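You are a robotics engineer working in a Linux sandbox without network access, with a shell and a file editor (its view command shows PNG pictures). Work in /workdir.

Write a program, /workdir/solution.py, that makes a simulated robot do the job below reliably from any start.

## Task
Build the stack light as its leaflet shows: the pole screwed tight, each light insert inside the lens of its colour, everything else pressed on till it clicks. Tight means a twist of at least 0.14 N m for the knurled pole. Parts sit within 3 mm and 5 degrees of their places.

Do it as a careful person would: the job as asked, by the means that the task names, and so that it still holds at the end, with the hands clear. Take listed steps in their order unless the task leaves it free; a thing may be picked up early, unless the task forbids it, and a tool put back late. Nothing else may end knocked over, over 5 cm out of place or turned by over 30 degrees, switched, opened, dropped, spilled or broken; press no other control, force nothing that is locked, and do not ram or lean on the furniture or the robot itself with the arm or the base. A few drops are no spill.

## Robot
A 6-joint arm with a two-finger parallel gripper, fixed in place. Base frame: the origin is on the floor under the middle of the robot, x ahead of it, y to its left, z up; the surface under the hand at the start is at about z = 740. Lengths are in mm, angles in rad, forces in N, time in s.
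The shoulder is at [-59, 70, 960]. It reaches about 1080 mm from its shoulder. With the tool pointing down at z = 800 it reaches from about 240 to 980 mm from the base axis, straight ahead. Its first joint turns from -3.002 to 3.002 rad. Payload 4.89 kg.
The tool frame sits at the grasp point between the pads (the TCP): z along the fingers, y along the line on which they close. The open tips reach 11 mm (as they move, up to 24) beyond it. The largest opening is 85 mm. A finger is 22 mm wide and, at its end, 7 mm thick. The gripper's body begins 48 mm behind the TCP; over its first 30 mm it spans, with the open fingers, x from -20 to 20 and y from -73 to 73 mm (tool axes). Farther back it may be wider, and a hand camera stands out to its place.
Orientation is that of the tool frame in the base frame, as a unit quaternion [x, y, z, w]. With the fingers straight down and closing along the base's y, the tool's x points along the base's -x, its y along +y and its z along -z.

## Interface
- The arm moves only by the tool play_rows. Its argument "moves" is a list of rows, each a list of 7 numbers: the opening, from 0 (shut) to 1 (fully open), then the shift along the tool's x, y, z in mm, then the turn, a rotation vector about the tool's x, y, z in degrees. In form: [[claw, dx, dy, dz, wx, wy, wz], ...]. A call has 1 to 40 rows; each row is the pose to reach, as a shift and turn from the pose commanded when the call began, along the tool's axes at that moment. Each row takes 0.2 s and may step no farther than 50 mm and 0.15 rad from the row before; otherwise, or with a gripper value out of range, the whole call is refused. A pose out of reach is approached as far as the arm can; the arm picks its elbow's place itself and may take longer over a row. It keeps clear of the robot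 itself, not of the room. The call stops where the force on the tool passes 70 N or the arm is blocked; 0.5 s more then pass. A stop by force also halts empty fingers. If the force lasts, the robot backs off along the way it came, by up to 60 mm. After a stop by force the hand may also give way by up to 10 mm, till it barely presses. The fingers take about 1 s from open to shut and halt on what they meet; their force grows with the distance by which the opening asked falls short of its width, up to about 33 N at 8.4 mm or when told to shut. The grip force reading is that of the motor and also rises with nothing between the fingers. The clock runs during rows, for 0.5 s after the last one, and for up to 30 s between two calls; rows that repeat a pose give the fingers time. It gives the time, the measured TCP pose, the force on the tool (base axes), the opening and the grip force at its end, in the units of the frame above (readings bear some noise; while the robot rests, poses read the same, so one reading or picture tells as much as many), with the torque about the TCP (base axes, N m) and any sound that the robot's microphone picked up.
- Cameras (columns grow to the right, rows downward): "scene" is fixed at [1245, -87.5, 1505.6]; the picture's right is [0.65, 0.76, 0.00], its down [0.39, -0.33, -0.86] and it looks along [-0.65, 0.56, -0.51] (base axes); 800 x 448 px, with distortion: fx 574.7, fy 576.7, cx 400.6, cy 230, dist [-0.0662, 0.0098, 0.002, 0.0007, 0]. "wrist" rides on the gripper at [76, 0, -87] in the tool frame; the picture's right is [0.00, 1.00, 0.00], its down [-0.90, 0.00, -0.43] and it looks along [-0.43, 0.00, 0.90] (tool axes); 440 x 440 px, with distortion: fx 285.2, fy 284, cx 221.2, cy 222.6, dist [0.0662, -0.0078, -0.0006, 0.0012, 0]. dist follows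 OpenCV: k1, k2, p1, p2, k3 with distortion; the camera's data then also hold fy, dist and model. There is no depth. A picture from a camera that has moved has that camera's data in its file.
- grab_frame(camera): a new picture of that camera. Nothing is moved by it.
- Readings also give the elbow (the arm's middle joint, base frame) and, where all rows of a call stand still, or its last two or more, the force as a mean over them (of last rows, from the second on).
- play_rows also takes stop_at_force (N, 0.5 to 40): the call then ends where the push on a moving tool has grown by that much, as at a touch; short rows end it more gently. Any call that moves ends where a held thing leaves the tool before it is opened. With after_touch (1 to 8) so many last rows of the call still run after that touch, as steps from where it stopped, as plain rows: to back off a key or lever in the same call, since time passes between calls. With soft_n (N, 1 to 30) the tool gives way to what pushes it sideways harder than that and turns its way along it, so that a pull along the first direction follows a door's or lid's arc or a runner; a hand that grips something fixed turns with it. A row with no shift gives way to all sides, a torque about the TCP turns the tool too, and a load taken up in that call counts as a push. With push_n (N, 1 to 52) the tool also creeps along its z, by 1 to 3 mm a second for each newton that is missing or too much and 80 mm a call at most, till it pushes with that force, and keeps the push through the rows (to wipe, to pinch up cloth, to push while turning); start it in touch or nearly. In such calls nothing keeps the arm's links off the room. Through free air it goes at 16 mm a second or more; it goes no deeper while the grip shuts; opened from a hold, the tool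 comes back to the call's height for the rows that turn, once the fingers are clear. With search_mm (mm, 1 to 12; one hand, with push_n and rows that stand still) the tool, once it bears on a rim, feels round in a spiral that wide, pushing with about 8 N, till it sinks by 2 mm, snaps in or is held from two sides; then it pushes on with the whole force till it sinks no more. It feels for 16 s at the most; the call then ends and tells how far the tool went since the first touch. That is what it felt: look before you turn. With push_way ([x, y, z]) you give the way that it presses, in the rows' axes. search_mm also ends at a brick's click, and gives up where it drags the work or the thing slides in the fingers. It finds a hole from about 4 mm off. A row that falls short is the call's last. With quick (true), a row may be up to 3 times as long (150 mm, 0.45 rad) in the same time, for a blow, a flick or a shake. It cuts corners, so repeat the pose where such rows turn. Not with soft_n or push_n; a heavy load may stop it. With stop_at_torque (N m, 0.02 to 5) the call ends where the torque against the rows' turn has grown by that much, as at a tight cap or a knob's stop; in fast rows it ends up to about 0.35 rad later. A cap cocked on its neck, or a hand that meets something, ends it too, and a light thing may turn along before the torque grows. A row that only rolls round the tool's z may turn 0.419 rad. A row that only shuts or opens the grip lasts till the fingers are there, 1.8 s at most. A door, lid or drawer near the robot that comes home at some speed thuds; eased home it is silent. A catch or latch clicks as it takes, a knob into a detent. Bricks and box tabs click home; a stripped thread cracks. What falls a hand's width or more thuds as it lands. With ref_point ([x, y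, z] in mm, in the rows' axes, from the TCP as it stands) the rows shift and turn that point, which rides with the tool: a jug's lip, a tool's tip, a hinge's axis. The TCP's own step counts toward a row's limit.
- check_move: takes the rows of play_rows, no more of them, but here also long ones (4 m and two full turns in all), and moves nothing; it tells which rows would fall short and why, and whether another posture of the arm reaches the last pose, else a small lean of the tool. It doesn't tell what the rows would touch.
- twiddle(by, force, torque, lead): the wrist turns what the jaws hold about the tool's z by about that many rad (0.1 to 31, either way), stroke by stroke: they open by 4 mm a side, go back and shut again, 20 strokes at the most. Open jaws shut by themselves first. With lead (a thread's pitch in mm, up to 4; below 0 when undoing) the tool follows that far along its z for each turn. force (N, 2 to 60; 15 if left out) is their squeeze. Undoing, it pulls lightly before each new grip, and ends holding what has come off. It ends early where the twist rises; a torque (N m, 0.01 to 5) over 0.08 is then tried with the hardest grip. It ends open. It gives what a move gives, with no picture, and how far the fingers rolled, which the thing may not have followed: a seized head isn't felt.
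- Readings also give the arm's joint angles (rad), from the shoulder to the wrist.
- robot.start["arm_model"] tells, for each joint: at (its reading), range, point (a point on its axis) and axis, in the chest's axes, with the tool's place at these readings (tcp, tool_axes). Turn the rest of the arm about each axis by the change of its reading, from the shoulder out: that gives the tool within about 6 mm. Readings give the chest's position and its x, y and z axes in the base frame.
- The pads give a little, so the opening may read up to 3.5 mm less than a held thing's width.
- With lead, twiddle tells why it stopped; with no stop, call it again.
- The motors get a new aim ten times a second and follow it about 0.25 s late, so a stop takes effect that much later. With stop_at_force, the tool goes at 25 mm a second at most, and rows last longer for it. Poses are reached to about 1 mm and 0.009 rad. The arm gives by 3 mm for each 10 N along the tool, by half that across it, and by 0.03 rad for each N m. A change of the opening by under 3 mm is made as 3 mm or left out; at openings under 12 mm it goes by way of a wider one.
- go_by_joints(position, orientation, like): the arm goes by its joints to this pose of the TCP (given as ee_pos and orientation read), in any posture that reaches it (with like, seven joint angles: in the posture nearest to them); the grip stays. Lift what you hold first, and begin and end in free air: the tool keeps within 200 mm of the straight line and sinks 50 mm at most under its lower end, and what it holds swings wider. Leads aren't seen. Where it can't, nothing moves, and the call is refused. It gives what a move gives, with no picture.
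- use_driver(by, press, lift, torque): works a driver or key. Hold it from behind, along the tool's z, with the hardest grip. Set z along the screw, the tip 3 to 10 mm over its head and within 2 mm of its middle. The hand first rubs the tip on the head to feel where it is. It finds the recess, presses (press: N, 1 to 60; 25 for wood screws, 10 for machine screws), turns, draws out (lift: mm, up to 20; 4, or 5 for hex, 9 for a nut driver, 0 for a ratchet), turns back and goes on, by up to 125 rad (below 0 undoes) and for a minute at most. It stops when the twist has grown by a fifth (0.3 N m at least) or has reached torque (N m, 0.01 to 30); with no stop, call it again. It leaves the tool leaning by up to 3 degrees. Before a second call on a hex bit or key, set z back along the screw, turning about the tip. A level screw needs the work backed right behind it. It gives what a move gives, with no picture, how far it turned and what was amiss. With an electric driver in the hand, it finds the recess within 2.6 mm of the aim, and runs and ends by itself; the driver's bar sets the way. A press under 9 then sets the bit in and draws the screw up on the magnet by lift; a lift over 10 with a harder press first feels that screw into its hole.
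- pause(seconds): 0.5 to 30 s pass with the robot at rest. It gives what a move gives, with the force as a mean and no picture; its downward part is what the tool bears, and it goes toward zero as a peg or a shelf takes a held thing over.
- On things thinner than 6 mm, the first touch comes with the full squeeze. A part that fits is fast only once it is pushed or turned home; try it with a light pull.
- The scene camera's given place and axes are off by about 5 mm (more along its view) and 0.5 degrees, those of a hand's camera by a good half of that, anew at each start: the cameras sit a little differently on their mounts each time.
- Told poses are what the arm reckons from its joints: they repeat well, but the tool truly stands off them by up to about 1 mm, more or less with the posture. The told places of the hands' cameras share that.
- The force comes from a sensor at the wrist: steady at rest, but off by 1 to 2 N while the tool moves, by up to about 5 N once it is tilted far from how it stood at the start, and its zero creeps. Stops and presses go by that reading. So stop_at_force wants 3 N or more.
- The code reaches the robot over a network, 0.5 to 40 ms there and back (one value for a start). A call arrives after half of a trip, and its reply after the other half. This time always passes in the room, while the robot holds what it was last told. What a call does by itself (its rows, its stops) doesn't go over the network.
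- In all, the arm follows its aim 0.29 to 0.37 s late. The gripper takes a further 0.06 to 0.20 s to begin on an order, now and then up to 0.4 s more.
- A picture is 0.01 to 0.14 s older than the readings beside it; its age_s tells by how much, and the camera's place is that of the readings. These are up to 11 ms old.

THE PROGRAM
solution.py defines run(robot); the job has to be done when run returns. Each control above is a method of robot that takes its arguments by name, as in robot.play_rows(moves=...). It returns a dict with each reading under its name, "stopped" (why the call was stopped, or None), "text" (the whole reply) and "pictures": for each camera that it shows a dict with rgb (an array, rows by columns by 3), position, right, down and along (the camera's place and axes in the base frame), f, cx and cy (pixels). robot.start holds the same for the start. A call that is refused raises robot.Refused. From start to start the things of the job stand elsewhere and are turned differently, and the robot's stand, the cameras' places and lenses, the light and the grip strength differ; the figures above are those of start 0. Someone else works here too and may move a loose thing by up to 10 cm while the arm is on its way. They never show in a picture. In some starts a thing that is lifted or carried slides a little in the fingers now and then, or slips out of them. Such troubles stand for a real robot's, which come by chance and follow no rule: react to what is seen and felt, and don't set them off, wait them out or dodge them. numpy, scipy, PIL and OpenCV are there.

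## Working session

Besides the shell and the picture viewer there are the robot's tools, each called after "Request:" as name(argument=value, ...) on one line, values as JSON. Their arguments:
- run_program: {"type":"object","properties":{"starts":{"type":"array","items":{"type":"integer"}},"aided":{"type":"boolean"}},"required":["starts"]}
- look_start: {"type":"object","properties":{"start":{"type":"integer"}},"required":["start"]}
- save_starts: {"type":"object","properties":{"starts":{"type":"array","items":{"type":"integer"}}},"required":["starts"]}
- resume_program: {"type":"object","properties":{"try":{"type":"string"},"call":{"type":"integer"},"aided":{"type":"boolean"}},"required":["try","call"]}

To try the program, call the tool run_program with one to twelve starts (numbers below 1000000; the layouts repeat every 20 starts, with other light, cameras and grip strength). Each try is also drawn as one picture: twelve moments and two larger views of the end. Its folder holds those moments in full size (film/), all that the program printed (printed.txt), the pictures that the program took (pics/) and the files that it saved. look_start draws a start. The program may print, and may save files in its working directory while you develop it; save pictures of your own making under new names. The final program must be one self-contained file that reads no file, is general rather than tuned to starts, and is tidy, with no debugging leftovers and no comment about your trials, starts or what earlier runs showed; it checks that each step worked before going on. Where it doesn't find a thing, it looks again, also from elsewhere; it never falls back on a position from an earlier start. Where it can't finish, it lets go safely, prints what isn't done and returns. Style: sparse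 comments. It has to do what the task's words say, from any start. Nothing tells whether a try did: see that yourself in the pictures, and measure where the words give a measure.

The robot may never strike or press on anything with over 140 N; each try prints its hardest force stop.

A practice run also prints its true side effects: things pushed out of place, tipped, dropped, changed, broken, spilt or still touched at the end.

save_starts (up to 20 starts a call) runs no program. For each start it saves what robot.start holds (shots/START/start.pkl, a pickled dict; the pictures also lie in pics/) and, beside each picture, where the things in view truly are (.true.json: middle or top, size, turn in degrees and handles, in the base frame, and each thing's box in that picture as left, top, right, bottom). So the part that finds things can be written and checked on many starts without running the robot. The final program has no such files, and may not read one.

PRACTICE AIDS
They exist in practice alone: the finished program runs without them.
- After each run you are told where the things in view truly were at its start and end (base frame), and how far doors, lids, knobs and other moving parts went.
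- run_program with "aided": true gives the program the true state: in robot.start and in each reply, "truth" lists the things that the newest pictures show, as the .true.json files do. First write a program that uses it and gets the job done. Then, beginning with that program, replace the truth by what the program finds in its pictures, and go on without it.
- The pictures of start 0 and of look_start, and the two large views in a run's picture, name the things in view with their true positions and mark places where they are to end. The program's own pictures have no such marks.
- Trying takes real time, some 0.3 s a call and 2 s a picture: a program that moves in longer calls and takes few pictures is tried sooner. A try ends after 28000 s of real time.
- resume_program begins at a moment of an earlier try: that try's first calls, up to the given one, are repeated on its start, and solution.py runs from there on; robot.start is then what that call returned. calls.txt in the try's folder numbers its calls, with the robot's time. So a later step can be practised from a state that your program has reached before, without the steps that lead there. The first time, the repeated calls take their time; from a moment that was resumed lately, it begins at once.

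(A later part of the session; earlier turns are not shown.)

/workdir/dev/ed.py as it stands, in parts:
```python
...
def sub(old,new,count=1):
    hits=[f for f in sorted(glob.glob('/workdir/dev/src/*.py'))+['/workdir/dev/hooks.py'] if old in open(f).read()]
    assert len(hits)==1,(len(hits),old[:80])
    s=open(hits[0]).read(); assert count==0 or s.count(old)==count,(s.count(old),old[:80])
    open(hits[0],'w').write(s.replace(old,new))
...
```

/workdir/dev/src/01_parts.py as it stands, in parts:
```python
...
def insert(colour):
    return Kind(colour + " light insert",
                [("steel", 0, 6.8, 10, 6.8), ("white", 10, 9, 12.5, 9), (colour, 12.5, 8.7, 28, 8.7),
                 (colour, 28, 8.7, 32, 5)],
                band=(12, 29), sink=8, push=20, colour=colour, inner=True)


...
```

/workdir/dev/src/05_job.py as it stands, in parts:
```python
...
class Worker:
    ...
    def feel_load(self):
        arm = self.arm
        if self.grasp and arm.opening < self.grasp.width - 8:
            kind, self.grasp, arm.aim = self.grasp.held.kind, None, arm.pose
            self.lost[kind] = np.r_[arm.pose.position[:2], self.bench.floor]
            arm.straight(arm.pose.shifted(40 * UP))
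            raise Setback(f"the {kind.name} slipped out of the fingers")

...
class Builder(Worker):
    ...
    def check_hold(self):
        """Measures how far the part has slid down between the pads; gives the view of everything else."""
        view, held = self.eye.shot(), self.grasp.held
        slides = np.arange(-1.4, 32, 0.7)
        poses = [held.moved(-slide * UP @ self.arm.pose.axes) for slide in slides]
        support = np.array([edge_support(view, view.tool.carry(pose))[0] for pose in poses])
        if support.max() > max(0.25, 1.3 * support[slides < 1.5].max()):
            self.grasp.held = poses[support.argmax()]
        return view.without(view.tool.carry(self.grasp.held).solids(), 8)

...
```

```bash
cd /workdir && cat dev/src/04_bench.py dev/hooks.py dev/x_drop.py
```

```text
# ------------------------------------------------------------------ the bench

CELL = 4.0
MAP_CORNER = np.array([-720.0, -520.0])
CLUTTER = 56.0              # the height allowed for whatever stands where no bare bench was seen
DEPTH = 350.0               # the arm stays within this distance behind the foot


class Bench:
    """What stands where. Bench coordinates start at the foot, with y toward the leaflet."""

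    def __init__(self, foot, leaflet):
        self.foot, self.leaflet = foot, leaflet
        self.floor = foot.centre[2] - FOOT.length / 2
        self.origin = np.r_[foot.centre[:2], self.floor]
        self.axes = foot.axes
        self.loose, self.stack = {}, []
        xs, ys = np.meshgrid(*(np.arange(c, -c, CELL) for c in MAP_CORNER), indexing="ij")
        self.cells = self.point(xs, ys)
        self.bare, self.covered, self.strange = (np.zeros(xs.shape, bool) for _ in range(3))
        self.room = np.zeros(xs.shape)
        self.lane = np.zeros(len(xs))

    def point(self, x, y, z=0.0):
        return self.origin + np.stack(np.broadcast_arrays(x, y, z), -1) @ self.axes.T

    def fixed_solids(self):
        return [solid for part in (self.foot, *self.stack) for solid in part.solids()]

    def seat(self, kind):
        """The part as it sits when it is home on the stack."""
        carrier = [part for part in (self.foot, *self.stack) if not part.kind.inner][-1]
        return resting(kind, self.origin, carrier.centre[2] + carrier.kind.length / 2 - kind.sink)

    def top(self):
        return max(part.centre[2] + part.kind.length / 2 for part in (self.foot, *self.stack))

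    def within(self, point):
        """Whether a loose part could be at this place."""
        x, y, _ = (point - self.origin) @ self.axes
        across, back = self.from_leaflet(point)
        on_foot = abs(x) < PLATE[0] and abs(y) < PLATE[1]
        return abs(x) < 520 and -420 < y < 400 and (back < 0 or abs(across) > LEAFLET[0]) and not on_foot

    def cell(self, points):
        at = np.round((((points - self.origin) @ self.axes)[..., :2] - MAP_CORNER) / CELL).astype(int)
        return tuple(np.moveaxis(at.clip(0, np.array(self.room.shape) - 1), -1, 0))

    def vacant(self, point):
        """Whether a part could have come to this place since the bench was mapped."""
        return self.within(point) and self.room[self.cell(point)] > 0

    def from_leaflet(self, points):
        offset = points[..., :2] - self.leaflet[:2]
        return [offset @ level(self.leaflet[2] + a)[:2] for a in (0, np.pi / 2)]

    def unhidden(self, view, part):
        """The view without the things that stand between the camera and this part."""
        def away(thing):
            return np.linalg.norm((thing.centre - view.position)[:2])

        nearer = [p for p in (self.foot, *self.stack, *self.loose.values())
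                  if p.kind is not part.kind and away(p) < away(part) - 5]
        return view.without([solid for p in nearer for solid in p.solids()[p.kind is FOOT:]])

    def free_spots(self, ignore):
        """Places on the bare bench, and how much room each has."""
        spots = self.cells[::5, ::5].reshape(-1, 3)
        x, y, _ = ((spots - self.origin) @ self.axes).T
        spots = spots[(np.abs(x) < 330) & (y > -290) & (np.hypot(x, y) > 125)]
        return spots, self.distance(spots + 4 * UP, ignore)

    def note(self, view):
        """Adds what this view shows of the bench top to the map."""
        uv = view.project(self.cells)
        known = view.cover(self.fixed_solids() + [s for part in self.loose.values() for s in part.solids()],
                           int(2 + 5 * view.scale(view.on_level(view.middle, self.floor))))
        ray = self.cells - view.position
        seen = (sample(view.open, uv) > 0.9) & (ray @ view.axes[:, 2] > 30) & (np.linalg.norm(ray, axis=-1) < 800)
        bare = sample(view.shows["bare"], uv) > 0.5
        known = sample(known.astype(np.float32), uv) > 0.5
        self.bare |= seen & bare & ~known
        self.covered |= seen & known
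        self.strange |= seen & ~bare & ~known
        for part in self.loose.values():
            self.strange &= part.distance(self.cells + UP * (part.centre[2] - self.floor)) > 8
        blocked = ndimage.binary_opening(~self.bare & (self.strange | ~self.covered), np.ones((2, 2)))
        blocked[[0, -1]] = blocked[:, [0, -1]] = True
        self.room = CELL * np.maximum(ndimage.distance_transform_edt(~blocked) - 0.5, 0)
        x, y = np.meshgrid(*(np.arange(c, -c, CELL) for c in MAP_CORNER), indexing="ij", sparse=True)
        walled = (blocked[:, (y[0] > 240) & (y[0] < 300)].mean(1) > 0.5) & (np.abs(x[:, 0]) > 380)
        self.lane = CELL * ndimage.distance_transform_edt(~walled) - 30

    def distance(self, points, ignore=None):
        """From these points to the nearest thing that stands on the bench."""
        x, y, z = np.moveaxis((points - self.origin) @ self.axes, -1, 0)
        i, j = self.cell(points)
        run, rise = unit(LEAFLET[1:])
        across, back = self.from_leaflet(points)
        gaps = [outside(self.room[i, j], z - CLUTTER), DEPTH - y,
                np.max([np.abs(across) - LEAFLET[0], z * run - back * rise, z - LEAFLET[2]], 0) - 4,
                np.max([self.lane[i], z * run - (y - 185) * rise, z - LEAFLET[2]], 0),
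                outside(np.abs(x) - PLATE[0], np.abs(y) - PLATE[1], z - PLATE[2]) - 1]
        parts = [self.foot, *self.stack, *self.loose.values()]
        return np.min(gaps + [part.distance(points) for part in parts if part.kind is not ignore], 0)


class Planner:
    """Poses and ways that keep the hand, its load and the links clear of things."""

    def __init__(self, linkage, bench):
        self.linkage, self.bench = linkage, bench
        self.barred = []        # postures that the arm failed to get to

    def clearance(self, joints, balls, ignore=None):
        """The least gap at each of these postures; below zero where there is no such posture."""
        fine = ~np.isnan(joints).any(-1)
        for posture in self.barred:
            fine &= np.abs(joints - posture).max(-1) > 0.06
        gap = np.full(fine.shape, -99.0)
        if fine.any():
            pose, links = self.linkage.place(joints[fine])
            centres = np.concatenate([pose.world(balls[:, :3]), links], -2)
            radii = np.r_[balls[:, 3], Linkage.LINK_RADII + 5]
            floor = centres[..., 2] - self.bench.floor + np.where(radii < 9, 15, 0)
            things = (np.minimum(self.bench.distance(centres, ignore), floor) - radii).min(-1)
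            own = np.linalg.norm(centres[:, :2, None] - links[:, None, :9], axis=-1).min((1, 2)) - 22 - 50
            gap[fine] = np.minimum(things, own)
        return gap

    def sweep(self, poses, shift, balls, ignore=None):
        """The least gap on the straight way from each pose by this shift, and the joints at its end."""
        joints = np.array([self.linkage.solve(poses.shifted(share * shift)) for share in (0, 0.3, 0.65, 1)])
        gap = self.clearance(joints[0], balls, ignore)
        fine = gap > 0
        gap[fine] = np.minimum(gap[fine], self.clearance(joints[1:, fine], balls, ignore).min(0))
        return np.where(np.ptp(joints[..., 5], axis=0) < 1, gap, -99), joints[-1]

    def raised(self, joints, height, inward=0.0):
        """The posture that has the tool at least this high, drawn in as far as the reach demands."""
        pose = self.linkage.place(joints)[0]
        out = unit((pose.position - self.linkage.root) * [1, 1, 0])
        for back in np.arange(inward, inward + 300, 25):
            found = self.linkage.solve(pose.shifted(UP * max(height - pose.position[2], 0) - back * out))
            if abs(found[5] - joints[5]) < 1:
                return found
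        return joints

    @staticmethod
    def hanging(joints):
        """The posture with the wrist turned so that the fingers point down."""
        return np.r_[joints[:3], joints[1] + joints[2], np.pi / 2, joints[5]]

    def trace(self, start, end, step=8.0):
        """Postures on the way between two others, close enough together to check."""
        travel = np.abs(end - start) @ [900, 900, 600, 300, 270, 100]
        return np.linspace(start, end, int(travel / step / 2) + 2)

    def way(self, start, goal, balls):
        """Postures to go through, from start to goal, by the lowest way that is clear."""
        ends = self.clearance(np.array([start, goal]), balls)
        options = [[start, goal]]
        for inward in (None, 0, 120, 250):
            for height in self.bench.floor + np.array([110, 160, 220, 290, 360, 430]):
                over = [self.raised(joints, height) for joints in (start, goal)]
                middle = [] if inward is None else [self.raised(self.hanging(np.mean(over, 0)), height, inward)]
                options += [[start, over[0], *middle, goal], [start, *middle, over[1], goal],
                            [start, over[0], *middle, over[1], goal]]
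                if inward == 0:
                    straight = [self.raised(self.hanging(joints), height) for joints in over]
                    options.append([start, over[0], *straight, over[1], goal])
        for margin in (25, 14, 7):
            for corners in options:
                joints = np.vstack([self.trace(a, b) for a, b in zip(corners, corners[1:])])
                spot = self.linkage.place(joints)[0].world(np.array([[0, 0, 0], [0, 90, -100], [90, 0, -100]]))
                need = [gap - 1 + 0.2 * np.linalg.norm(spot - spot[k], axis=-1).max(1) for gap, k in zip(ends, (0, -1))]
                if (self.clearance(joints, balls) >= np.minimum(np.min(need, 0), margin)).all():
                    return corners
        return None

    def rows(self, start, end):
        """Postures, one a row, that ease from one to another."""
        joints = self.trace(start, end, 1.0)
        poses = self.linkage.place(joints)[0]
        turns = Rotation.from_matrix(poses.axes[1:] @ np.swapaxes(poses.axes[:-1], 1, 2)).magnitude()
        steps = np.max([np.linalg.norm(np.diff(poses.position, axis=0), axis=1) / 42, turns / 0.125,
                        np.abs(np.diff(joints, axis=0)).max(1) / 0.16], 0)
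        along = np.r_[0, np.cumsum(steps)]
        count = int(along[-1]) + 3
        speed = np.minimum(np.minimum(np.arange(count), np.arange(count)[::-1]) * 0.4 + 0.3, 1)
        return joints[np.searchsorted(along, np.cumsum(speed) / speed.sum() * along[-1]).clip(0, len(along) - 1)]


# ------------------------------------------------------------------ taking and putting down

TILTS = (0.0, 0.3, -0.3, 0.57, -0.57, -0.68, 0.85, 1.0)
LIFT = 75.0
TRAVEL = np.array([2, 1.5, 1, 0.7, 0.7, 0.5])      # what each joint's turn counts


@dataclass
class Way:
    """How the hand comes at a part."""
    swing: float            # its heading, against the part's if that lies
    tilt: float
    play: float = 14.0      # by so much the open fingers are wider than the part
    margin: float = 3.0     # the least gap to other things


def ways_to(part, tight):
    if part.rest != "side":
        swings = HEADINGS
    else:
        swings = [swing + skew for swing in HEADINGS[::6] for skew in ((0, 0.26, -0.26) if tight else (0,))]
    return [Way(swing, tilt, *((8.0, 0.5) if tight else ())) for swing in swings for tilt in TILTS]


@dataclass
class Grasp:
    pose: Pose
    held: Part              # in the tool's frame
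    way: Way
    endwise: bool
    width: float
    opening: float
    cost: float

    @property
    def upright(self):
        """The tilt of the tool at which the part stands up."""
        return np.arctan2(self.held.axis[0], -self.held.axis[2])

    def tilts_for(self, rest):
        """The tilts of the tool at which the part can be put down standing ("up") or lying ("side")."""
        lying = np.pi / 2 - self.held.kind.slope
        if self.endwise:
            return [0.0] if rest == "side" else []
        tilts = self.upright + np.array([0] if rest == "up" else [lying, -lying])
        return [tilt for tilt in np.angle(np.exp(1j * tilts)) if -0.8 < tilt < 1.1]


def backed_off(axes):
    return LIFT * unit(UP - axes[..., 2])


def pinch(part, axes, endwise, floor):
    """Where the fingertips go to have most of the part's grip band well on the pads, and how well."""
    kind = part.kind
    band = np.zeros(1) if endwise else np.linspace(*kind.band, 12) - kind.length / 2
    line = part.centre + np.outer(band, part.axis)
    offsets = box(np.arange(-14, 14.1), [0], np.arange(-10, 30, 0.5))
    tips = line.mean(0) + offsets @ axes.T
    x, _, z = np.moveaxis((line - tips[:, None]) @ axes, -1, 0)
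    score = np.min([PAD[0] - np.abs(x), -z, PAD[1] + z], 0).clip(0, 7).mean(1) - 0.002 * np.abs(offsets).sum(1)
    corners = tips[:, None] + box([-PAD[0], PAD[0]], [0], [0, -PAD[1]]) @ axes.T
    lowest = part.centre[2] - kind.length / 2 + kind.band[0] if part.rest == "up" else floor + 2
    allowed = corners[..., 2].min(1) > lowest - 0.01
    if part.rest == "side" and not endwise:
        along = (corners - part.centre) @ part.axis + kind.length / 2
        allowed &= along.min(1) > 19 if kind is POLE else along[:, ::2].min(1) > 4
    best = np.where(allowed, score, -1).argmax()
    return tips[best], score[best] * allowed[best]


class Handler(Planner):
    """Chooses grasps, and places to put a part down so that it can be taken from above."""

    def grasps(self, part, ways, near):
        """The clear grasps among these, best first."""
        found, lying = [], part.rest == "side"
        for way in ways:
            axes = tool_axes(way.swing + lying * heading_of(part.axis), way.tilt)
            skew = lying * np.angle(np.exp(4j * way.swing)) / 4
            endwise = lying and abs(np.sin(way.swing)) > 0.5
            width = part.kind.length if endwise else part.kind.width
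            opening = width + way.play + 2 * PAD[0] * abs(skew)
            squared = part.moved(spin=skew * UP)
            tips, hold = pinch(squared, axes, endwise, self.bench.floor)
            pose = Pose(tips - tip_reach(width) * axes[:, 2], axes)
            gaps, joints = self.sweep(stacked([pose, pose]), np.array([backed_off(axes), LIFT * UP]),
                                      hand_balls(opening), part.kind)
            if hold > 1 and gaps.min() > way.margin:
                cost = (12 / max(gaps.min(), 1) - 0.2 * hold + 2 * endwise + 8 * abs(skew) + abs(way.tilt)
                        + 0.8 * (way.tilt < 0) + 0.3 * np.abs(joints[0] - near) @ TRAVEL)
                found.append(Grasp(pose, pose.hold(squared), way, endwise, width, opening, cost))
        return sorted(found, key=lambda grasp: grasp.cost)

    def placings(self, grasp, rest):
        """Clear poses of the tool that put the held part down in this way, best first."""
        kind = grasp.held.kind
        spots, room = self.bench.free_spots(kind)
        reach = np.linalg.norm((spots - self.linkage.root)[:, :2], axis=1)
        cost = (np.linalg.norm(spots - grasp.pose.position, axis=1) + np.linalg.norm(spots - self.bench.origin, axis=1)
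                + 2 * np.maximum(np.abs(reach - 600) - 130, 0)) / 200 + 250 / np.clip(room, 1, 100)
        chosen = []
        for k in np.argsort(cost):
            if room[k] > kind.radius + 22 and all(np.linalg.norm(spots[k] - spots[c]) > 55 for c in chosen):
                chosen.append(k)
            if len(chosen) == 12:
                break
        centres = spots[chosen] + resting(kind, (0, 0), 0, rest).centre
        near, balls, found = self.linkage.solve(grasp.pose), hand_balls(grasp.opening), []
        for tilt in grasp.tilts_for(rest) if chosen else ():
            axes = np.broadcast_to(tool_axes(HEADINGS, tilt), (len(chosen), len(HEADINGS), 3, 3))
            poses = Pose(centres[:, None] - axes @ grasp.held.centre, axes)
            gaps, joints = self.sweep(poses, LIFT * UP, balls, kind)
            gaps = np.minimum(gaps, self.sweep(poses, backed_off(axes), balls, kind)[0])
            total = cost[chosen, None] + 20 / np.maximum(gaps, 1) + 0.3 * np.abs(joints - near) @ TRAVEL
            found += [(total[at], poses[at]) for at in zip(*np.nonzero(gaps > 5))]
        return [pose for _, pose in sorted(found, key=lambda f: f[0])]

    def laid(self, grasp, place, rest):
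        """The held part as it rests once it is let go at this place."""
        part = place.carry(grasp.held)
        return resting(part.kind, part.centre, self.bench.floor, rest, heading_of(part.axis))

    def plan(self, part, near, ways=None, depth=2, aside=False):
        """A grasp, and the place and rest to put the part down in; these are None if it can go on the stack."""
        ways = ways or ways_to(part, tight=False)
        if part.rest == "up" and not aside:
            for grasp in self.grasps(part, [way for way in ways if way.tilt == 0], near):
                return grasp, None, None
        grasps = self.grasps(part, ways, near) if depth else []
        for rest in ("up", "side")[:depth]:
            for grasp in [grasp for grasp in grasps if grasp.tilts_for(rest)][:12]:
                places = self.placings(grasp, rest)
                for place in places[:1] + places[2:60:6]:
                    if self.plan(self.laid(grasp, place, rest), self.linkage.solve(place), depth=int(rest == "side")):
                        return grasp, place, rest
        return None

    def supposing(self, without, stack):
        """A planner for the bench without some loose parts and with more kinds on the stack."""
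        bench = copy.copy(self.bench)
        bench.loose = {kind: part for kind, part in bench.loose.items() if kind not in without}
        bench.stack = list(bench.stack)
        for kind in stack:
            bench.stack.append(bench.seat(kind))
        return Handler(self.linkage, bench)

    def soon_blocked(self, near):
        """The later parts that could not be taken from beside the stack as it will be by then."""
        to_do = STEPS[len(self.bench.stack):]
        for k, kind in enumerate(to_do):
            part = self.bench.loose.get(kind)
            if k and part and np.linalg.norm((part.centre - self.bench.origin)[:2]) < 150:
                if not self.supposing(to_do[:k], to_do[:k]).plan(part, near):
                    yield kind

    def in_the_way(self, part, near):
        """The neighbours without which this part could be taken."""
        for other in self.bench.loose.values():
            if other is not part and np.linalg.norm(other.centre - part.centre) < 150:
                if self.supposing([other.kind], []).plan(part, near):
                    yield other.kind




# ================= DEV HOOKS
import pickle, time, traceback
np.set_printoptions(suppress=True, precision=1, linewidth=220)
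_T={}; _N=[0]; _LOG=open('log.txt','w'); _S={}
def _log(*a): print(*a,file=_LOG,flush=True)
_KNOWN={'stopped','text','time','ee_pos','orientation','ft_force','wrist_torque','opening','grasp_force','joint angles','elbow',"joints allow a turn about the tool's z of",'chest position','chest axes','truth','pictures','mean force'}
class _Proxy:
    def __init__(s,r): s.r=r; s.Refused=r.Refused; s.start=r.start; s.n=0; s.last=r.start; pickle.dump({k:v for k,v in r.start.items() if k!='pictures'},open('start.pkl','wb'))
    def __getattr__(s,name):
        f=getattr(s.r,name)
        def g(**kw):
            o=f(**kw); s.n+=1
            for x in o.get('truth') or []: _T[x['name']]=x
            if name=='grab_frame':
                _N[0]+=1; b=_S.get('b')
                pickle.dump(dict(pic=o['pictures'][kw['camera']],cam=kw['camera'],p=np.array(s.last['ee_pos']),opening=s.last['opening'],truth=o.get('truth'),mount=b.eye.mount,
                    loose={k.name:(p.centre,p.axes,p.rest) for k,p in b.bench.loose.items()} if b.bench else {},
                    held=(b.grasp.held.kind.name,b.grasp.held.centre,b.grasp.held.axes) if b.grasp else None,
                    foot=(b.bench.foot.centre,b.bench.foot.axes) if b.bench else None,leaflet=b.bench.leaflet if b.bench else None,stack=len(b.bench.stack) if b.bench else 0),open(f'shot{_N[0]:03d}.pkl','wb'))
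                _log(f'   #{s.n} shot {_N[0]}')
            else:
                s.last=o
                extra={k:v for k,v in o.items() if k not in _KNOWN}
                opts={k:v for k,v in kw.items() if k!='moves'}
                if name!='pause' or extra:
                    _log(f'   #{s.n}',name if name!='play_rows' else f"rows{len(kw['moves'])}",opts or '','t',o['time'],'p',np.array(o['ee_pos']),'F',np.array(o.get('mean force',o['ft_force'])),'M',o['wrist_torque'],'w',o['opening'],o['grasp_force'],(o['stopped'] or '')[:70],extra or '')
                if any('leant' in k or 'thud' in str(v) or 'crack' in str(v) for k,v in extra.items()): print('!!',s.n,extra)
            return o
        return g
def _name(kind): return {'terminal base':'black terminal base','top cover':'black top cover'}.get(kind.name,kind.name)
def _err(p):
    t=_T.get(_name(p.kind))
    return '' if t is None else f"err {p.centre-np.array(t['centre'])} tilt {t['tilt']}"
def _d(x):
    if isinstance(x,Part): return f"<{x.kind.name} {x.rest} {x.centre} h{np.degrees(heading_of(x.axis)) if x.rest=='side' else 0:.0f} {_err(x)}>"
    if isinstance(x,Kind): return x.name
    if isinstance(x,Pose): return f"P{x.position} h{np.degrees(heading_of(x.axes[:,1])-np.pi/2):.0f} t{np.arctan2(x.axes[2,0],-x.axes[2,2]):.2f}"
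    if isinstance(x,Grasp): return f"G({_d(x.pose)} w{x.width} c{x.cost:.1f})"
    if isinstance(x,dict): return ' '.join(_d(v) for v in x.values())
    if isinstance(x,(tuple,list)): return '('+', '.join(_d(v) for v in x)+')'
    if isinstance(x,View): return 'V'
    return str(x)
def _wrap(cls,name,after=None):
    if not hasattr(cls,name): return
    f=getattr(cls,name)
    def g(s,*a,**k):
        _log(name,*[_d(x) for x in a]); t=time.process_time()
        try: r=f(s,*a,**k)
        except Exception as e: _log('  ',name,'raised',repr(e)); raise
        _log('  =',name,_d(r) if r is not None else '',after(s) if after else '',f'[{time.process_time()-t:.1f}s]'); return r
    setattr(cls,name,g)
def _held(s):
    if not s.grasp: return ''
    h=s.grasp.held; return f"{h.centre} upright {np.degrees(s.grasp.upright):.1f} {_err(s.arm.pose.carry(h))}"
for _n in 'look find approach mount put fit handle enter press screw put_back'.split(): _wrap(Builder,_n)
_wrap(Builder,'pick',_held); _wrap(Builder,'check_hold',_held)
_wrap(Builder,'survey',lambda s:_d(s.bench.loose)+f' leaflet {s.bench.leaflet}')
_wrap(Builder,'measure_foot',lambda s:f'{s.bench.foot.centre.round(2).tolist()} {s.eye.mount[:3]} {np.degrees(s.eye.mount[3:]).round(2).tolist()}')
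_follow=Arm.follow
def _f(s,poses,**k):
    r=_follow(s,poses,**k); e=s.pose.position-poses.position[-1]
    if k or np.linalg.norm(e)>1.5: _log('      miss',e,np.degrees(Rotation.from_matrix(s.pose.axes@poses.axes[-1].T).as_rotvec()))
    return r
Arm.follow=_f
_init=Builder.__init__
def _i(s,r): _init(s,r); _S['b']=s
Builder.__init__=_i
_run=run
def run(robot):
    p=_Proxy(robot)
    try: _run(p)
    except Exception: traceback.print_exc(); _log(traceback.format_exc())
    b=_S['b']; print('calls',p.n,'shots',_N[0],'time',p.last['time'],'cpu',round(time.process_time()))
    if b.bench: cv2.imwrite('map.png',np.dstack([b.bench.bare,b.bench.room>0,b.bench.strange]).astype(np.uint8).transpose(1,0,2)[::-1]*255)

import random
_R=random.Random(); _D={'n':0}
_follow2=Arm.follow
def _f2(s,poses,**k):
    b=_S['b']
    if b.grasp and not _D.get('busy') and _D['n']<_MAXD and not (k.get('stop_at_force')==4):
        if not _D.get('seeded'): _D['seeded']=1; _R.seed(int(abs(s.pose.position[0]*1000))+_SEED)
        i=_R.randrange(len(poses.position)); at=poses.position[i]
        near=np.linalg.norm((at-b.bench.origin)[:2])<70
        if _R.random()<(_PNEAR if near else _PFAR) and at[2]>790:
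            _D['busy']=1; _D['n']+=1; g=b.grasp
            try:
                _follow2(s,poses[:i+1],**k); b.grasp=None
                _log('DROP',g.held.kind.name,((at-b.bench.origin)@b.bench.axes).round(),'stack',len(b.bench.stack)); print('DROP',g.held.kind.name,((at-b.bench.origin)@b.bench.axes).round())
                s.set_claw(g.width+8); b.grasp=g; s.set_claw(0)
            finally: _D['busy']=0
            return _follow2(s,poses[i:],**k)
    return _follow2(s,poses,**k)
Arm.follow=_f2
_MAXD,_PNEAR,_PFAR,_SEED=5,0.12,0.05,0
```

```bash
cd /workdir && cat dev/trk.py dev/odd.py dev/dv.py dev/ed.py
```

```text
import sys,re
d,name=sys.argv[1:3]; lo=int(sys.argv[3]) if len(sys.argv)>3 else 0; n=int(sys.argv[4]) if len(sys.argv)>4 else 60
shot=''; out=[]; cur=False
for i,l in enumerate(open(d+'/log.txt')):
    l=l.rstrip()
    m=re.search(r'#(\d+) shot (\d+)',l)
    if m: shot=f'#{m[1]}s{m[2]}'
    if re.match(r'(find|look|handle|approach|mount) \w',l): cur=name in l
    if i<lo or not cur: continue
    if re.match(r'  = (look|survey)',l):
        m=re.search(r'<'+name+r'([^>]*)>',l); out.append(f'{i} {shot} {l[4:10]} '+(m[1] if m else '-'))
    elif re.match(r'(pick|put|handle|find|mount|enter)|  = (pick|check_hold|approach|enter|press|screw)',l) or re.search('raised|thud|crack|pop',l): out.append(f'{i} '+re.sub(r' +',' ',re.sub(r' \[[0-9.]+s\]','',l))[:130])
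print('\n'.join(out[:n]))
import sys,re,numpy as np
for d in sys.argv[1:]:
    L=open(d+'/log.txt').read().split('\n'); out=[]; cur=''
    for i,l in enumerate(L):
        if l.startswith('handle'): cur=l[7:].replace('light insert','ins').replace(' False','')
        m=re.search(r'= (check_hold|pick).*upright (\S+) err \[(.*?)\] tilt (\d+)',l)
        if m:
            e=np.array(m[3].split(),float); t=int(m[4])
            if np.abs(e).max()>1.6 or not (t<3 or 87<t<100): out.append(f'{cur}: {m[1]} u{m[2]} err {e} tilt {t} (line {i})')
        if re.search(r"= press False|screw False|search_mm|enter False|thud|'pop|crack|leant|slid|^survey$|^survey [-0-9]|^put_back|left",l) or ('raised' in l and not re.match(r'\s*(handle|fit) raised',l)): out.append(f'{cur}: {l.strip()[:150]} (line {i})')
    r=[float(x) for x in re.findall(r"'fingers rolled': ([-0-9.]+)",'\n'.join(L))]
    print('==',d,'rolled',r,'snaps',sum("'snap'" in l for l in L)); 
    for o in out[:14]: print('    ',o)
import glob,pickle,time,sys
for f in sorted(glob.glob('/workdir/dev/src/*.py')): exec(compile(open(f).read(),f,'exec'))
np.set_printoptions(suppress=True, precision=2, linewidth=200)
K={k.name:k for k in STEPS}; K['foot']=FOOT
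def load(run,n,mount=None):
    d=glob.glob(f'/workdir/runs/{run:03d}_*')[0] if isinstance(run,int) else run
    s=pickle.load(open(f'{d}/shot{n:03d}.pkl','rb')); v=View(s['pic'])
    if s['cam']=='wrist':
        v.tool=Pose(s['p'],v.axes@CAMERA_AXES.T); m=s['mount'] if mount is None else mount
        v=Eye.placed(v,m).without([v.tool.world(q) for q in hand_solids(s['opening'])],3)
    v.s=s; v.loose={K[k]:Part(K[k],*x) for k,x in s['loose'].items()}
    v.held=Part(K[s['held'][0]],*s['held'][1:]) if s['held'] else None
    v.foot=Part(FOOT,*s['foot']) if s['foot'] else None
    return v
def picture(v,gamma=.7): return (255*(v.rgb[...,::-1]/255)**gamma*(.6+.4*v.open[...,None])).astype(np.uint8)
def overlay(v,parts,zoom=4,pad=12,size=None,gamma=.7,im=None):
    uv=np.vstack([v.project(p.world(p.kind.hull)) for p in parts]); c=(uv.min(0)+uv.max(0))/2; h=int(np.ptp(uv,axis=0).max()/2+pad)
    if size: zoom=size/(2*h)
    M=np.array([[zoom,0,zoom*(h-c[0])],[0,zoom,zoom*(h-c[1])]]); n=size or int(2*h*zoom)
    im=cv2.warpAffine(picture(v,gamma) if im is None else im,M,(n,n),flags=cv2.INTER_CUBIC)
    for p in parts:
        P=model_edges(v,p)[0]
        for q in v.project(p.world(P))@M[:,:2].T+M[:,2]: cv2.circle(im,(int(q[0]*8),int(q[1]*8)),8,(255,0,255),-1,cv2.LINE_AA,3)
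    return im
def classes(v): return (np.dstack([v.shows['table'],v.shows['metal'],v.shows['black']])*255).astype(np.uint8)
def grid(ims,cols,path='/workdir/view/a.png'):
    h=max(i.shape[0] for i in ims); w=max(i.shape[1] for i in ims)
    W=np.zeros(((len(ims)+cols-1)//cols*h,cols*w,3),np.uint8)
    for k,im in enumerate(ims): W[(k//cols)*h:(k//cols)*h+im.shape[0],(k%cols)*w:(k%cols)*w+im.shape[1]]=im
    cv2.imwrite(path,W)
def world(run,upto=None,first=3):
    """bench and planner as they were at shot upto"""
    d=glob.glob(f'/workdir/runs/{run:03d}_*')[0] if isinstance(run,int) else run
    n=upto or len(glob.glob(d+'/shot*.pkl')); last=load(d,n)
    B=Bench(last.foot,last.s['leaflet'])
    for k in range(first,n+1):
        v=load(d,k,last.s['mount'])
        if v.s['cam']!='wrist' or v.held: continue
        nx=load(d,min(max(k+1,14),n)); B.loose=nx.loose; B.stack=[]
        for kind in STEPS[:v.s['stack']]: B.stack.append(B.seat(kind))
        B.note(v)
    B.loose=last.loose
    L=Linkage(pickle.load(open(d+'/start.pkl','rb')))
    return B,Handler(L,B),last
import glob
def sub(old,new,count=1):
    hits=[f for f in sorted(glob.glob('/workdir/dev/src/*.py'))+['/workdir/dev/hooks.py'] if old in open(f).read()]
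    assert len(hits)==1,(len(hits),old[:80])
    s=open(hits[0]).read(); assert count==0 or s.count(old)==count,(s.count(old),old[:80])
    open(hits[0],'w').write(s.replace(old,new))
def span(start,end,new):
    hits=[f for f in sorted(glob.glob('/workdir/dev/src/*.py')) if start in open(f).read()]
    assert len(hits)==1,(len(hits),start)
    s=open(hits[0]).read(); a=s.index(start); b=s.index(end,a+1) if end else len(s)
    open(hits[0],'w').write(s[:a]+new+s[b:])
```

```bash
cd /workdir && python dev/trk.py runs/021_start44 "orange lens" 0 100; grep -n "DROP\|thud\|pop" runs/021_start44/log.txt | cut -c1-220; cat runs/021_start44/printed.txt
```

```text
650 handle orange lens False
656 #382s58 look <  up [284.6 854.4 766. ] h0 err [1.6 0.4 0. ] tilt 0
657  = approach (G(P[284.6 854.4 772.9] h60 t0.00 w45.4 c-0.6), None, None) 
658 pick G(P[284.6 854.4 772.9] h60 t0.00 w45.4 c-0.6)
664  = pick [0.4 0. 6.8] upright -0.1 err [ 1.6 -0. -0.2] tilt 1
665 mount orange lens
670  = check_hold V [0.4 0. 6.8] upright -0.1 err [1. 0.5 0. ] tilt 0
672 enter orange lens P[271. 725.3 910.8] h60 t-0.00
679  enter raised Setback('the orange lens slipped out of the fingers')
680  mount raised Setback('the orange lens slipped out of the fingers')
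681  handle raised Setback('the orange lens slipped out of the fingers')
682 handle orange lens False
684 find orange lens
688 #398s60 look < -
694 #403s61 look < -
696  #405 rows21 t 804.4 p [170.6 700.4 960.6] F [ 0.5 0.9 -1.6] M [-0.1, -0.01, -0.05] w 36.7 43.9 {'heard': 'pop, pop, thud, thud'}
697  #406 rows4 t 805.7 p [139.7 689.7 960.3] F [-0.7 1.4 -0.2] M [-0.17, -0.11, -0.1] w 1.9 1.2 stopped in row 4: the held thing left
702 #410s62 look <  side [262.6 907.8 763. ] h-41 err [3.6 0.8 0. ] tilt 90
704 find orange lens
708 #413s63 look <  side [260.7 907.2 763. ] h-39 err [1.7 0.2 0. ] tilt 90
715 #418s64 look <  side [260.9 906.4 763. ] h-38 err [ 1.9 -0.6  0. ] tilt 90
716  = approach (G(P[262.5 904.3 767.5] h-53 t1.00 w45.4 c13.8), P[107.6 708.8 768.5] h-45 t-0.57, up) 
717 pick G(P[262.5 904.3 767.5] h-53 t1.00 w45.4 c13.8)
723  = pick [-2.1 0. 4.5] upright -32.5 err [ 1.8 -1.8 -0.1] tilt 90
724 put P[107.6 708.8 768.5] h-45 t-0.57 up
727  #424 rows1 t 846.3 p [263.5 903.7 900.3] F [-0.5 -0.7 -2.8] M [0.32, 0.09, -0.05] w 53.2 0.0 {'heard': 'thud'}
730  put raised Setback('the orange lens slipped out of the fingers')
731  handle raised Setback('the orange lens slipped out of the fingers')
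732 handle orange lens False
734 find orange lens
738 #429s65 look < -
743 #433s66 look <  down [217.  850.3 766. ] h0 err [2.  0.3 0. ] tilt 180
750 #438s67 look <  down [217.1 850.1 766. ] h0 err [2.1 0.1 0. ] tilt 180
751  = approach (G(P[220.9 849.1 776.7] h-195 t-0.57 w45.4 c0.9), P[125.2 654.8 767. ] h-240 t1.00, side) 
752 pick G(P[220.9 849.1 776.7] h-195 t-0.57 w45.4 c0.9)
758  = pick [ 2.3 0. 11.2] upright 147.5 err [ 2.1 -0. -0.6] tilt 180
759 put P[125.2 654.8 767. ] h-240 t1.00 side
764  = check_hold V [-0. 0. 12.7] upright 147.5 err [ 1.5 -0. -2.2] tilt 90
766 #446s68 look   -
778 handle orange lens False
786 #457s69 look <  side [125.9 644.8 763. ] h-60 err [0.9 0.8 0. ] tilt 90
787  = approach (G(P[126.8 643.2 773. ] h-240 t-0.57 w45.4 c0.8), P[139.2 640.6 767.9] h-30 t1.00, up) 
788 pick G(P[126.8 643.2 773. ] h-240 t-0.57 w45.4 c0.8)
794  = pick [4.4 0. 9.9] upright 57.4 err [ 1. 0.6 -0.1] tilt 90
795 put P[139.2 640.6 767.9] h-30 t1.00 up
800  = check_hold V [4.4 0. 9.9] upright 57.4 err [ 1. 0.7 -0.5] tilt 1
802 #465s70 look < -
811 handle orange lens False
818 #474s71 look <  up [130.2 645.7 766. ] h0 err [ 1.2 -0.3  0. ] tilt 0
819  = approach (G(P[130.2 645.7 772.9] h0 t0.00 w45.4 c-0.7), None, None) 
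820 pick G(P[130.2 645.7 772.9] h0 t0.00 w45.4 c-0.7)
826  = pick [0.3 0. 7.3] upright -0.2 err [ 1.1 -0.5 -0.4] tilt 0
827 mount orange lens
832  = check_hold V [0.3 0. 7.3] upright -0.2 err [ 1.1 -0. -0.2] tilt 0
834 enter orange lens P[271.1 724.9 911.3] h-15 t-0.00
839  = enter True 
851  = press False 
852  mount raised Setback('the orange lens did not click home')
853  handle raised Setback('the orange lens did not click home')
854 handle orange lens False
860 #496s73 look < -
861 find orange lens
865 #499s74 look < -
870 #503s75 look < -
875 #507s76 look < -
879 #510s77 look < -
884 #514s78 look < -
889 #518s79 look < -
905 #537s85 survey -
920 #556s91 survey -
934 #574s97 survey -
935  find raised GiveUp('the orange lens was not found')
936  approach raised GiveUp('the orange lens was not found')
937  handle raised GiveUp('the orange lens was not found')
938  fit raised GiveUp('the orange lens was not found')
308:DROP green lens [155. -91. 158.] stack 3
309:   #185 rows1  t 409.4 p [426.1 634.1 897.6] F [ 0.3  0.1 -0.9] M [-0.05, 0.02, 0.0] w 53.7 0.1  {'heard': 'thud'}
337:   #200 rows7  t 434.7 p [283.  719.6 938.6] F [-0.4 -0.2 -0.2] M [0.03, -0.07, -0.01] w 5.7 0.8 stopped in row 6: the held thing left the tool; the commanded pose is  {'heard': 'thud', 'stopped in row 6': 'the held 
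364:DROP green lens [ 34. -17. 240.] stack 3
365:   #214 rows1  t 460.9 p [304.7 707.9 979.9] F [ 0.4  0.1 -0.7] M [-0.06, 0.01, -0.03] w 53.7 0.0  {'heard': 'thud'}
484:   #292 rows7  t 602.0 p [306.8 695.8 944.8] F [0.  0.1 0. ] M [-0.01, 0.0, 0.01] w 23.2 1.0 stopped in row 5: the held thing left the tool; the commanded pose is  {'heard': 'thud', 'stopped in row 5': 'the held thin
676:DROP orange lens [  0.   0. 207.] stack 5
697:   #405 rows21  t 804.4 p [170.6 700.4 960.6] F [ 0.5  0.9 -1.6] M [-0.1, -0.01, -0.05] w 36.7 43.9  {'heard': 'pop, pop, thud, thud'}
698:   #406 rows4  t 805.7 p [139.7 689.7 960.3] F [-0.7  1.4 -0.2] M [-0.17, -0.11, -0.1] w 1.9 1.2 stopped in row 4: the held thing left the tool; the commanded pose is  {'heard': 'thud', 'stopped in row 4': 'the held 
727:DROP orange lens [ -9. 179. 160.] stack 5
728:   #424 rows1  t 846.3 p [263.5 903.7 900.3] F [-0.5 -0.7 -2.8] M [0.32, 0.09, -0.05] w 53.2 0.0  {'heard': 'thud'}
Trying again: the fingers did not get the green light insert.
DROP green lens [155. -91. 158.]
!! 185 {'heard': 'thud'}
Trying again: the green lens slipped out of the fingers.
!! 200 {'heard': 'thud', 'stopped in row 6': 'the held thing left the tool; the commanded pose is now the measured one'}
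Trying again: the green lens slipped out of the fingers.
DROP green lens [ 34. -17. 240.]
!! 214 {'heard': 'thud'}
Trying again: the green lens slipped out of the fingers.
Trying again: the green lens slipped out of the fingers.
!! 292 {'heard': 'thud', 'stopped in row 5': 'the held thing left the tool; the commanded pose is now the measured one'}
Trying again: the green lens slipped out of the fingers.
DROP orange lens [  0.   0. 207.]
Trying again: the orange lens slipped out of the fingers.
!! 405 {'heard': 'pop, pop, thud, thud'}
!! 406 {'heard': 'thud', 'stopped in row 4': 'the held thing left the tool; the commanded pose is now the measured one'}
DROP orange lens [ -9. 179. 160.]
!! 424 {'heard': 'thud'}
Trying again: the orange lens slipped out of the fingers.
Trying again: the orange lens did not click home.
Stopped: the orange lens was not found. Not fitted: orange lens, red light insert, red lens, top cover.
calls 575 shots 97 time 1103.3 cpu 89
```

```bash
cd /workdir && sed -n 664,703p runs/021_start44/log.txt | cut -c1-260
```

```text
   #386 rows7  t 770.1 p [284.8 854.3 847.6] F [-0.9  0.  -1.5] M [0.0, -0.15, 0.02] w 45.1 41.8  
  = pick  [0.4 0.  6.8] upright -0.1 err [ 1.6 -0.  -0.2] tilt 1 [0.0s]
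mount orange lens
   #387 rows7  t 772.3 p [ 271.   806.5 1029.7] F [-0.7 -0.3 -1.6] M [0.04, -0.1, 0.01] w 45.1 42.0  
   #388 rows6  t 774.1 p [271.4 724.6 978.8] F [ 0.2  0.4 -1.3] M [-0.06, 0.02, 0.02] w 45.1 42.2  
check_hold
   #390 shot 59
  = check_hold V [0.4 0.  6.8] upright -0.1 err [1.  0.5 0. ] tilt 0 [0.2s]
   #391 rows2  t 776.4 p [271.  726.  978.8] F [-0.1 -0.1 -1.3] M [0.01, -0.02, 0.02] w 45.1 41.9  
enter orange lens P[271.  725.3 910.8] h60 t-0.00
   #392 rows8 {'stop_at_force': 5} t 778.6 p [270.6 725.2 947.8] F [-0.7  0.2 -1.3] M [-0.03, -0.12, 0.02] w 45.1 42.2  
      miss [-0.4 -0.2  0.4] [ 0.  -0.1 -0.1]
DROP orange lens [  0.   0. 207.] stack 5
   #393 rows1  t 780.3 p [270.6 725.2 947.8] F [-0.5  0.1 -1. ] M [-0.01, -0.08, 0.02] w 53.2 0.1  
   #394 rows1  t 781.7 p [270.6 725.2 947.9] F [-0.4  0.1 -0.8] M [-0.02, -0.07, 0.01] w 36.7 43.6  
   #395 rows4  t 783.1 p [270.9 725.1 987.3] F [-0.2 -0.4 -1.6] M [0.05, -0.03, 0.0] w 36.7 43.7  
   enter raised Setback('the orange lens slipped out of the fingers')
   mount raised Setback('the orange lens slipped out of the fingers')
   handle raised Setback('the orange lens slipped out of the fingers')
handle orange lens False
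approach orange lens False
find orange lens
   #396 rows13  t 786.4 p [184.4 749.1 961.2] F [ 0.2  0.3 -1.1] M [-0.02, -0.02, 0.0] w 36.7 43.9  
look orange lens
   #398 shot 60
  = look <red lens up [498.1 653.8 766. ] h0 err [-2.9  0.8  0. ] tilt 0> <red light insert side [177.3 893.8 749. ] h119 err [0.3 1.8 0. ] tilt 90>  [0.5s]
   #399 rows4  t 789.5 p [ 184.6  749.3 1029.7] F [ 0.   0.9 -2. ] M [-0.14, -0.06, -0.04] w 36.7 43.8  
   #400 rows21  t 794.3 p [344.5 709.5 969.7] F [-0.7 -1.1 -1. ] M [0.15, -0.1, 0.0] w 36.7 44.0  
   #401 rows8  t 796.5 p [401.1 690.4 959.3] F [-0.6 -0.2 -1.5] M [0.02, -0.04, 0.03] w 36.7 43.9  
look orange lens
   #403 shot 61
  = look <red light insert side [176.5 895.3 749. ] h124 err [-0.5  3.3  0. ] tilt 90>  [0.5s]
   #404 rows4  t 799.6 p [ 401.5  690.2 1029.7] F [-0.4 -1.3 -1.9] M [0.19, 0.0, -0.03] w 36.7 44.2  
   #405 rows21  t 804.4 p [170.6 700.4 960.6] F [ 0.5  0.9 -1.6] M [-0.1, -0.01, -0.05] w 36.7 43.9  {'heard': 'pop, pop, thud, thud'}
   #406 rows4  t 805.7 p [139.7 689.7 960.3] F [-0.7  1.4 -0.2] M [-0.17, -0.11, -0.1] w 1.9 1.2 stopped in row 4: the held thing left the tool; the commanded pose is  {'heard': 'thud', 'stopped in row 4': 'the held thing left the tool; the commanded pose is n
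   #407 rows14  t 815.0 p [ 242.4  615.  1026.8] F [-0.8 -0.4 -1.2] M [0.04, -0.11, 0.01] w 0.0 31.0  
   #408 rows13  t 818.2 p [ 401.5  690.8 1126.4] F [-1.4 -0.9 -1.9] M [0.13, -0.1, -0.02] w 0.0 31.2  
look orange lens
   #410 shot 62
  = look <top cover up [ 42.7 813.  748.5] h0 err [2.7 2.  0.5] tilt 0> <red light insert side [178.8 894.6 749. ] h121 err [1.8 2.6 0. ] tilt 90> <orange lens side [262.6 907.8 763. ] h-41 err [3.6 0.8 0. ] tilt 90>  [0.4s]
```

```bash
cd /workdir && cat > /tmp/e1.py <<'EOF'
import sys; sys.path.insert(0,'dev')
from ed import *
sub('''        if self.grasp and arm.opening < self.grasp.width - 8:
''','''        if self.grasp and ("left the tool" in str(arm.stopped) or arm.opening < self.grasp.width - 12):
''')
sub("slides = np.arange(-1.4, 32, 0.7)","slides = np.arange(-1.4, 42, 0.7)")
EOF
python /tmp/e1.py; grep -h "left the tool" runs/0{1,2}*/log.txt | grep -o "w [0-9.]* [0-9.]* stopped" | sort | uniq -c | sort -k3 -n | head -60; grep -h -B1 "slipped out" runs/0{19,20}*/log.txt | grep -v raised | cut -c1-170 | head
```

```text
      1 w 0.0 19.1 stopped
      1 w 0.0 19.6 stopped
      1 w 0.0 19.8 stopped
      1 w 0.0 20.2 stopped
      1 w 0.0 21.3 stopped
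      1 w 0.0 22.6 stopped
      1 w 0.0 23.4 stopped
      1 w 0.0 23.7 stopped
      1 w 0.0 24.0 stopped
      1 w 0.0 24.6 stopped
      1 w 0.0 25.7 stopped
      1 w 0.0 26.1 stopped
      1 w 0.0 26.3 stopped
      1 w 0.0 26.4 stopped
      1 w 0.0 26.8 stopped
      1 w 0.0 27.0 stopped
      1 w 0.0 28.4 stopped
      1 w 0.0 29.8 stopped
      1 w 0.0 29.9 stopped
      1 w 0.0 30.8 stopped
      1 w 0.0 34.6 stopped
      1 w 0.0 35.1 stopped
      1 w 0.0 4.0 stopped
      1 w 0.0 4.2 stopped
      2 w 0.0 26.6 stopped
      1 w 1.9 1.2 stopped
      1 w 5.7 0.8 stopped
      1 w 16.5 1.5 stopped
      1 w 17.7 1.2 stopped
      1 w 20.7 1.8 stopped
      1 w 22.0 1.1 stopped
      1 w 23.2 1.0 stopped
      1 w 24.4 0.8 stopped
      1 w 26.0 1.4 stopped
      1 w 32.6 1.8 stopped
      1 w 38.3 1.2 stopped
   #51 rows16  t 87.9 p [235.9 511.1 846.3] F [ 0.   1.7 -0.3] M [-0.15, -0.05, -0.16] w 26.0 1.4 stopped in row 16: the held thing left the tool; the commanded pose is {
--
      miss [0.1 0.2 0.7] [-0.  0.  0.]
--
      miss [ 0.1 -0.3  1.7] [-0.  -0.1 -0.3]
--
      miss [33.9 42.   0.7] [-0.1  0.4  7.8]
--
      miss [-37.   -5.7  -2.5] [-67.9  31.7 -69.7]
--
```

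```bash
cd /workdir && for s in 45 49; do echo == $s; grep -n "did not go in" runs/021_start$s/log.txt | head -3; done; python dev/odd.py runs/021_start45 runs/021_start49 | cut -c1-200
```

```text
== 45
251:   mount raised Setback('the terminal base did not go in')
252:   handle raised Setback('the terminal base did not go in')
== 49
145:   mount raised Setback('the knurled pole did not go in')
146:   handle raised Setback('the knurled pole did not go in')
== runs/021_start45 rolled [17.977, 0.506] snaps 8
     green ins True: check_hold u107.0 err [ 1.7  1.3 -0. ] tilt 88 (line 52)
     knurled pole: mount raised Setback('the knurled pole slipped out of the fingers') (line 151)
     terminal base: #156 rows8 {'push_n': 8, 'search_mm': 4} t 354.8 p [369.4 577.1 851.4] F [-0.1 -0.9  7.8] M [0.14, 0.06, 0.02] w 45.9 28.8 stopped in row 8: it sank a (line 244)
     terminal base: #158 rows8 {'push_n': 8, 'search_mm': 8} t 361.7 p [369.7 575.1 851.6] F [ 0.  -1.9  7.4] M [0.1, 0.11, -0.01] w 45.9 28.9 stopped in row 8: it sank a (line 246)
     terminal base: = enter False  [0.0s] (line 248)
     terminal base: mount raised Setback('the terminal base did not go in') (line 250)
     terminal base: put_back (line 252)
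     terminal base: #162 rows6  t 369.1 p [329.2 695.2 899.7] F [ 0.3 -1.2  0.1] M [0.18, 0.04, -0.01] w 17.7 1.2 stopped in row 6: the held thing left the tool; the comm (line 255)
     terminal base: put raised Setback('the terminal base slipped out of the fingers') (line 257)
     terminal base: mount raised Setback('the terminal base slipped out of the fingers') (line 350)
     terminal base: pick u-0.1 err [-1.8  0.1  1.3] tilt 0 (line 403)
     terminal base: check_hold u-0.1 err [-1.8 -0.   1.9] tilt 0 (line 408)
     terminal base: #255 rows8 {'push_n': 8, 'search_mm': 4} t 527.6 p [368.5 575.2 835.1] F [-2.1 -2.   6. ] M [0.12, 0.02, 0.0] w 45.6 28.0 stopped in row 8: it sank an (line 417)
     green ins: #283 rows2  t 583.3 p [206.4 490.4 844.6] F [ 0.1 -0.5  0.3] M [0.06, -0.05, 0.03] w 0.0 22.6 stopped in row 2: the held thing left the tool; the comm (line 464)
== runs/021_start49 rolled [16.581, 2.234] snaps 8
     knurled pole: #72 rows1  t 122.4 p [393.2 631.6 899.8] F [ 0.  -0.2 -0.8] M [0.01, 0.01, -0.03] w 30.4 0.1  {'heard': 'thud'} (line 93)
     knurled pole: mount raised Setback('the knurled pole slipped out of the fingers') (line 96)
     knurled pole: #97 rows8 {'push_n': 8, 'search_mm': 4} t 160.8 p [491.1 533.9 821.9] F [-1.5 -0.3  7.9] M [0.02, 0.04, 0.01] w 21.6 29.9 stopped in row 8: it sank an (line 138)
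     knurled pole: #99 rows8 {'push_n': 8, 'search_mm': 8} t 168.4 p [491.2 534.1 821.8] F [-0.7 -0.3  8.1] M [0.04, -0.01, 0.04] w 21.6 29.8 stopped in row 8: it sank a (line 140)
     knurled pole: = enter False  [0.0s] (line 142)
     knurled pole: mount raised Setback('the knurled pole did not go in') (line 144)
     knurled pole: put_back (line 146)
     knurled pole: #103 rows2  t 175.4 p [470.  560.  890.3] F [ 0.3 -0.3  0. ] M [0.06, 0.03, 0.01] w 0.0 24.0 stopped in row 2: the held thing left the tool; the comma (line 149)
     knurled pole: put raised Setback('the knurled pole slipped out of the fingers') (line 151)
     green lens: mount raised Setback('the green lens slipped out of the fingers') (line 390)
     orange lens: pick u0.1 err [-0.4 -0.1  2. ] tilt 0 (line 580)
     red ins: #377 rows7  t 749.5 p [661.5 392.9 851.5] F [ 0.2 -0.1 -0.7] M [-0.02, 0.02, -0.04] w 0.0 24.6 stopped in row 7: the held thing left the tool; the com (line 660)
     red ins: pick raised Setback('the red light insert slipped out of the fingers') (line 662)
     red lens: pick u-0.1 err [-0.3  0.   5.1] tilt 0 (line 793)
```

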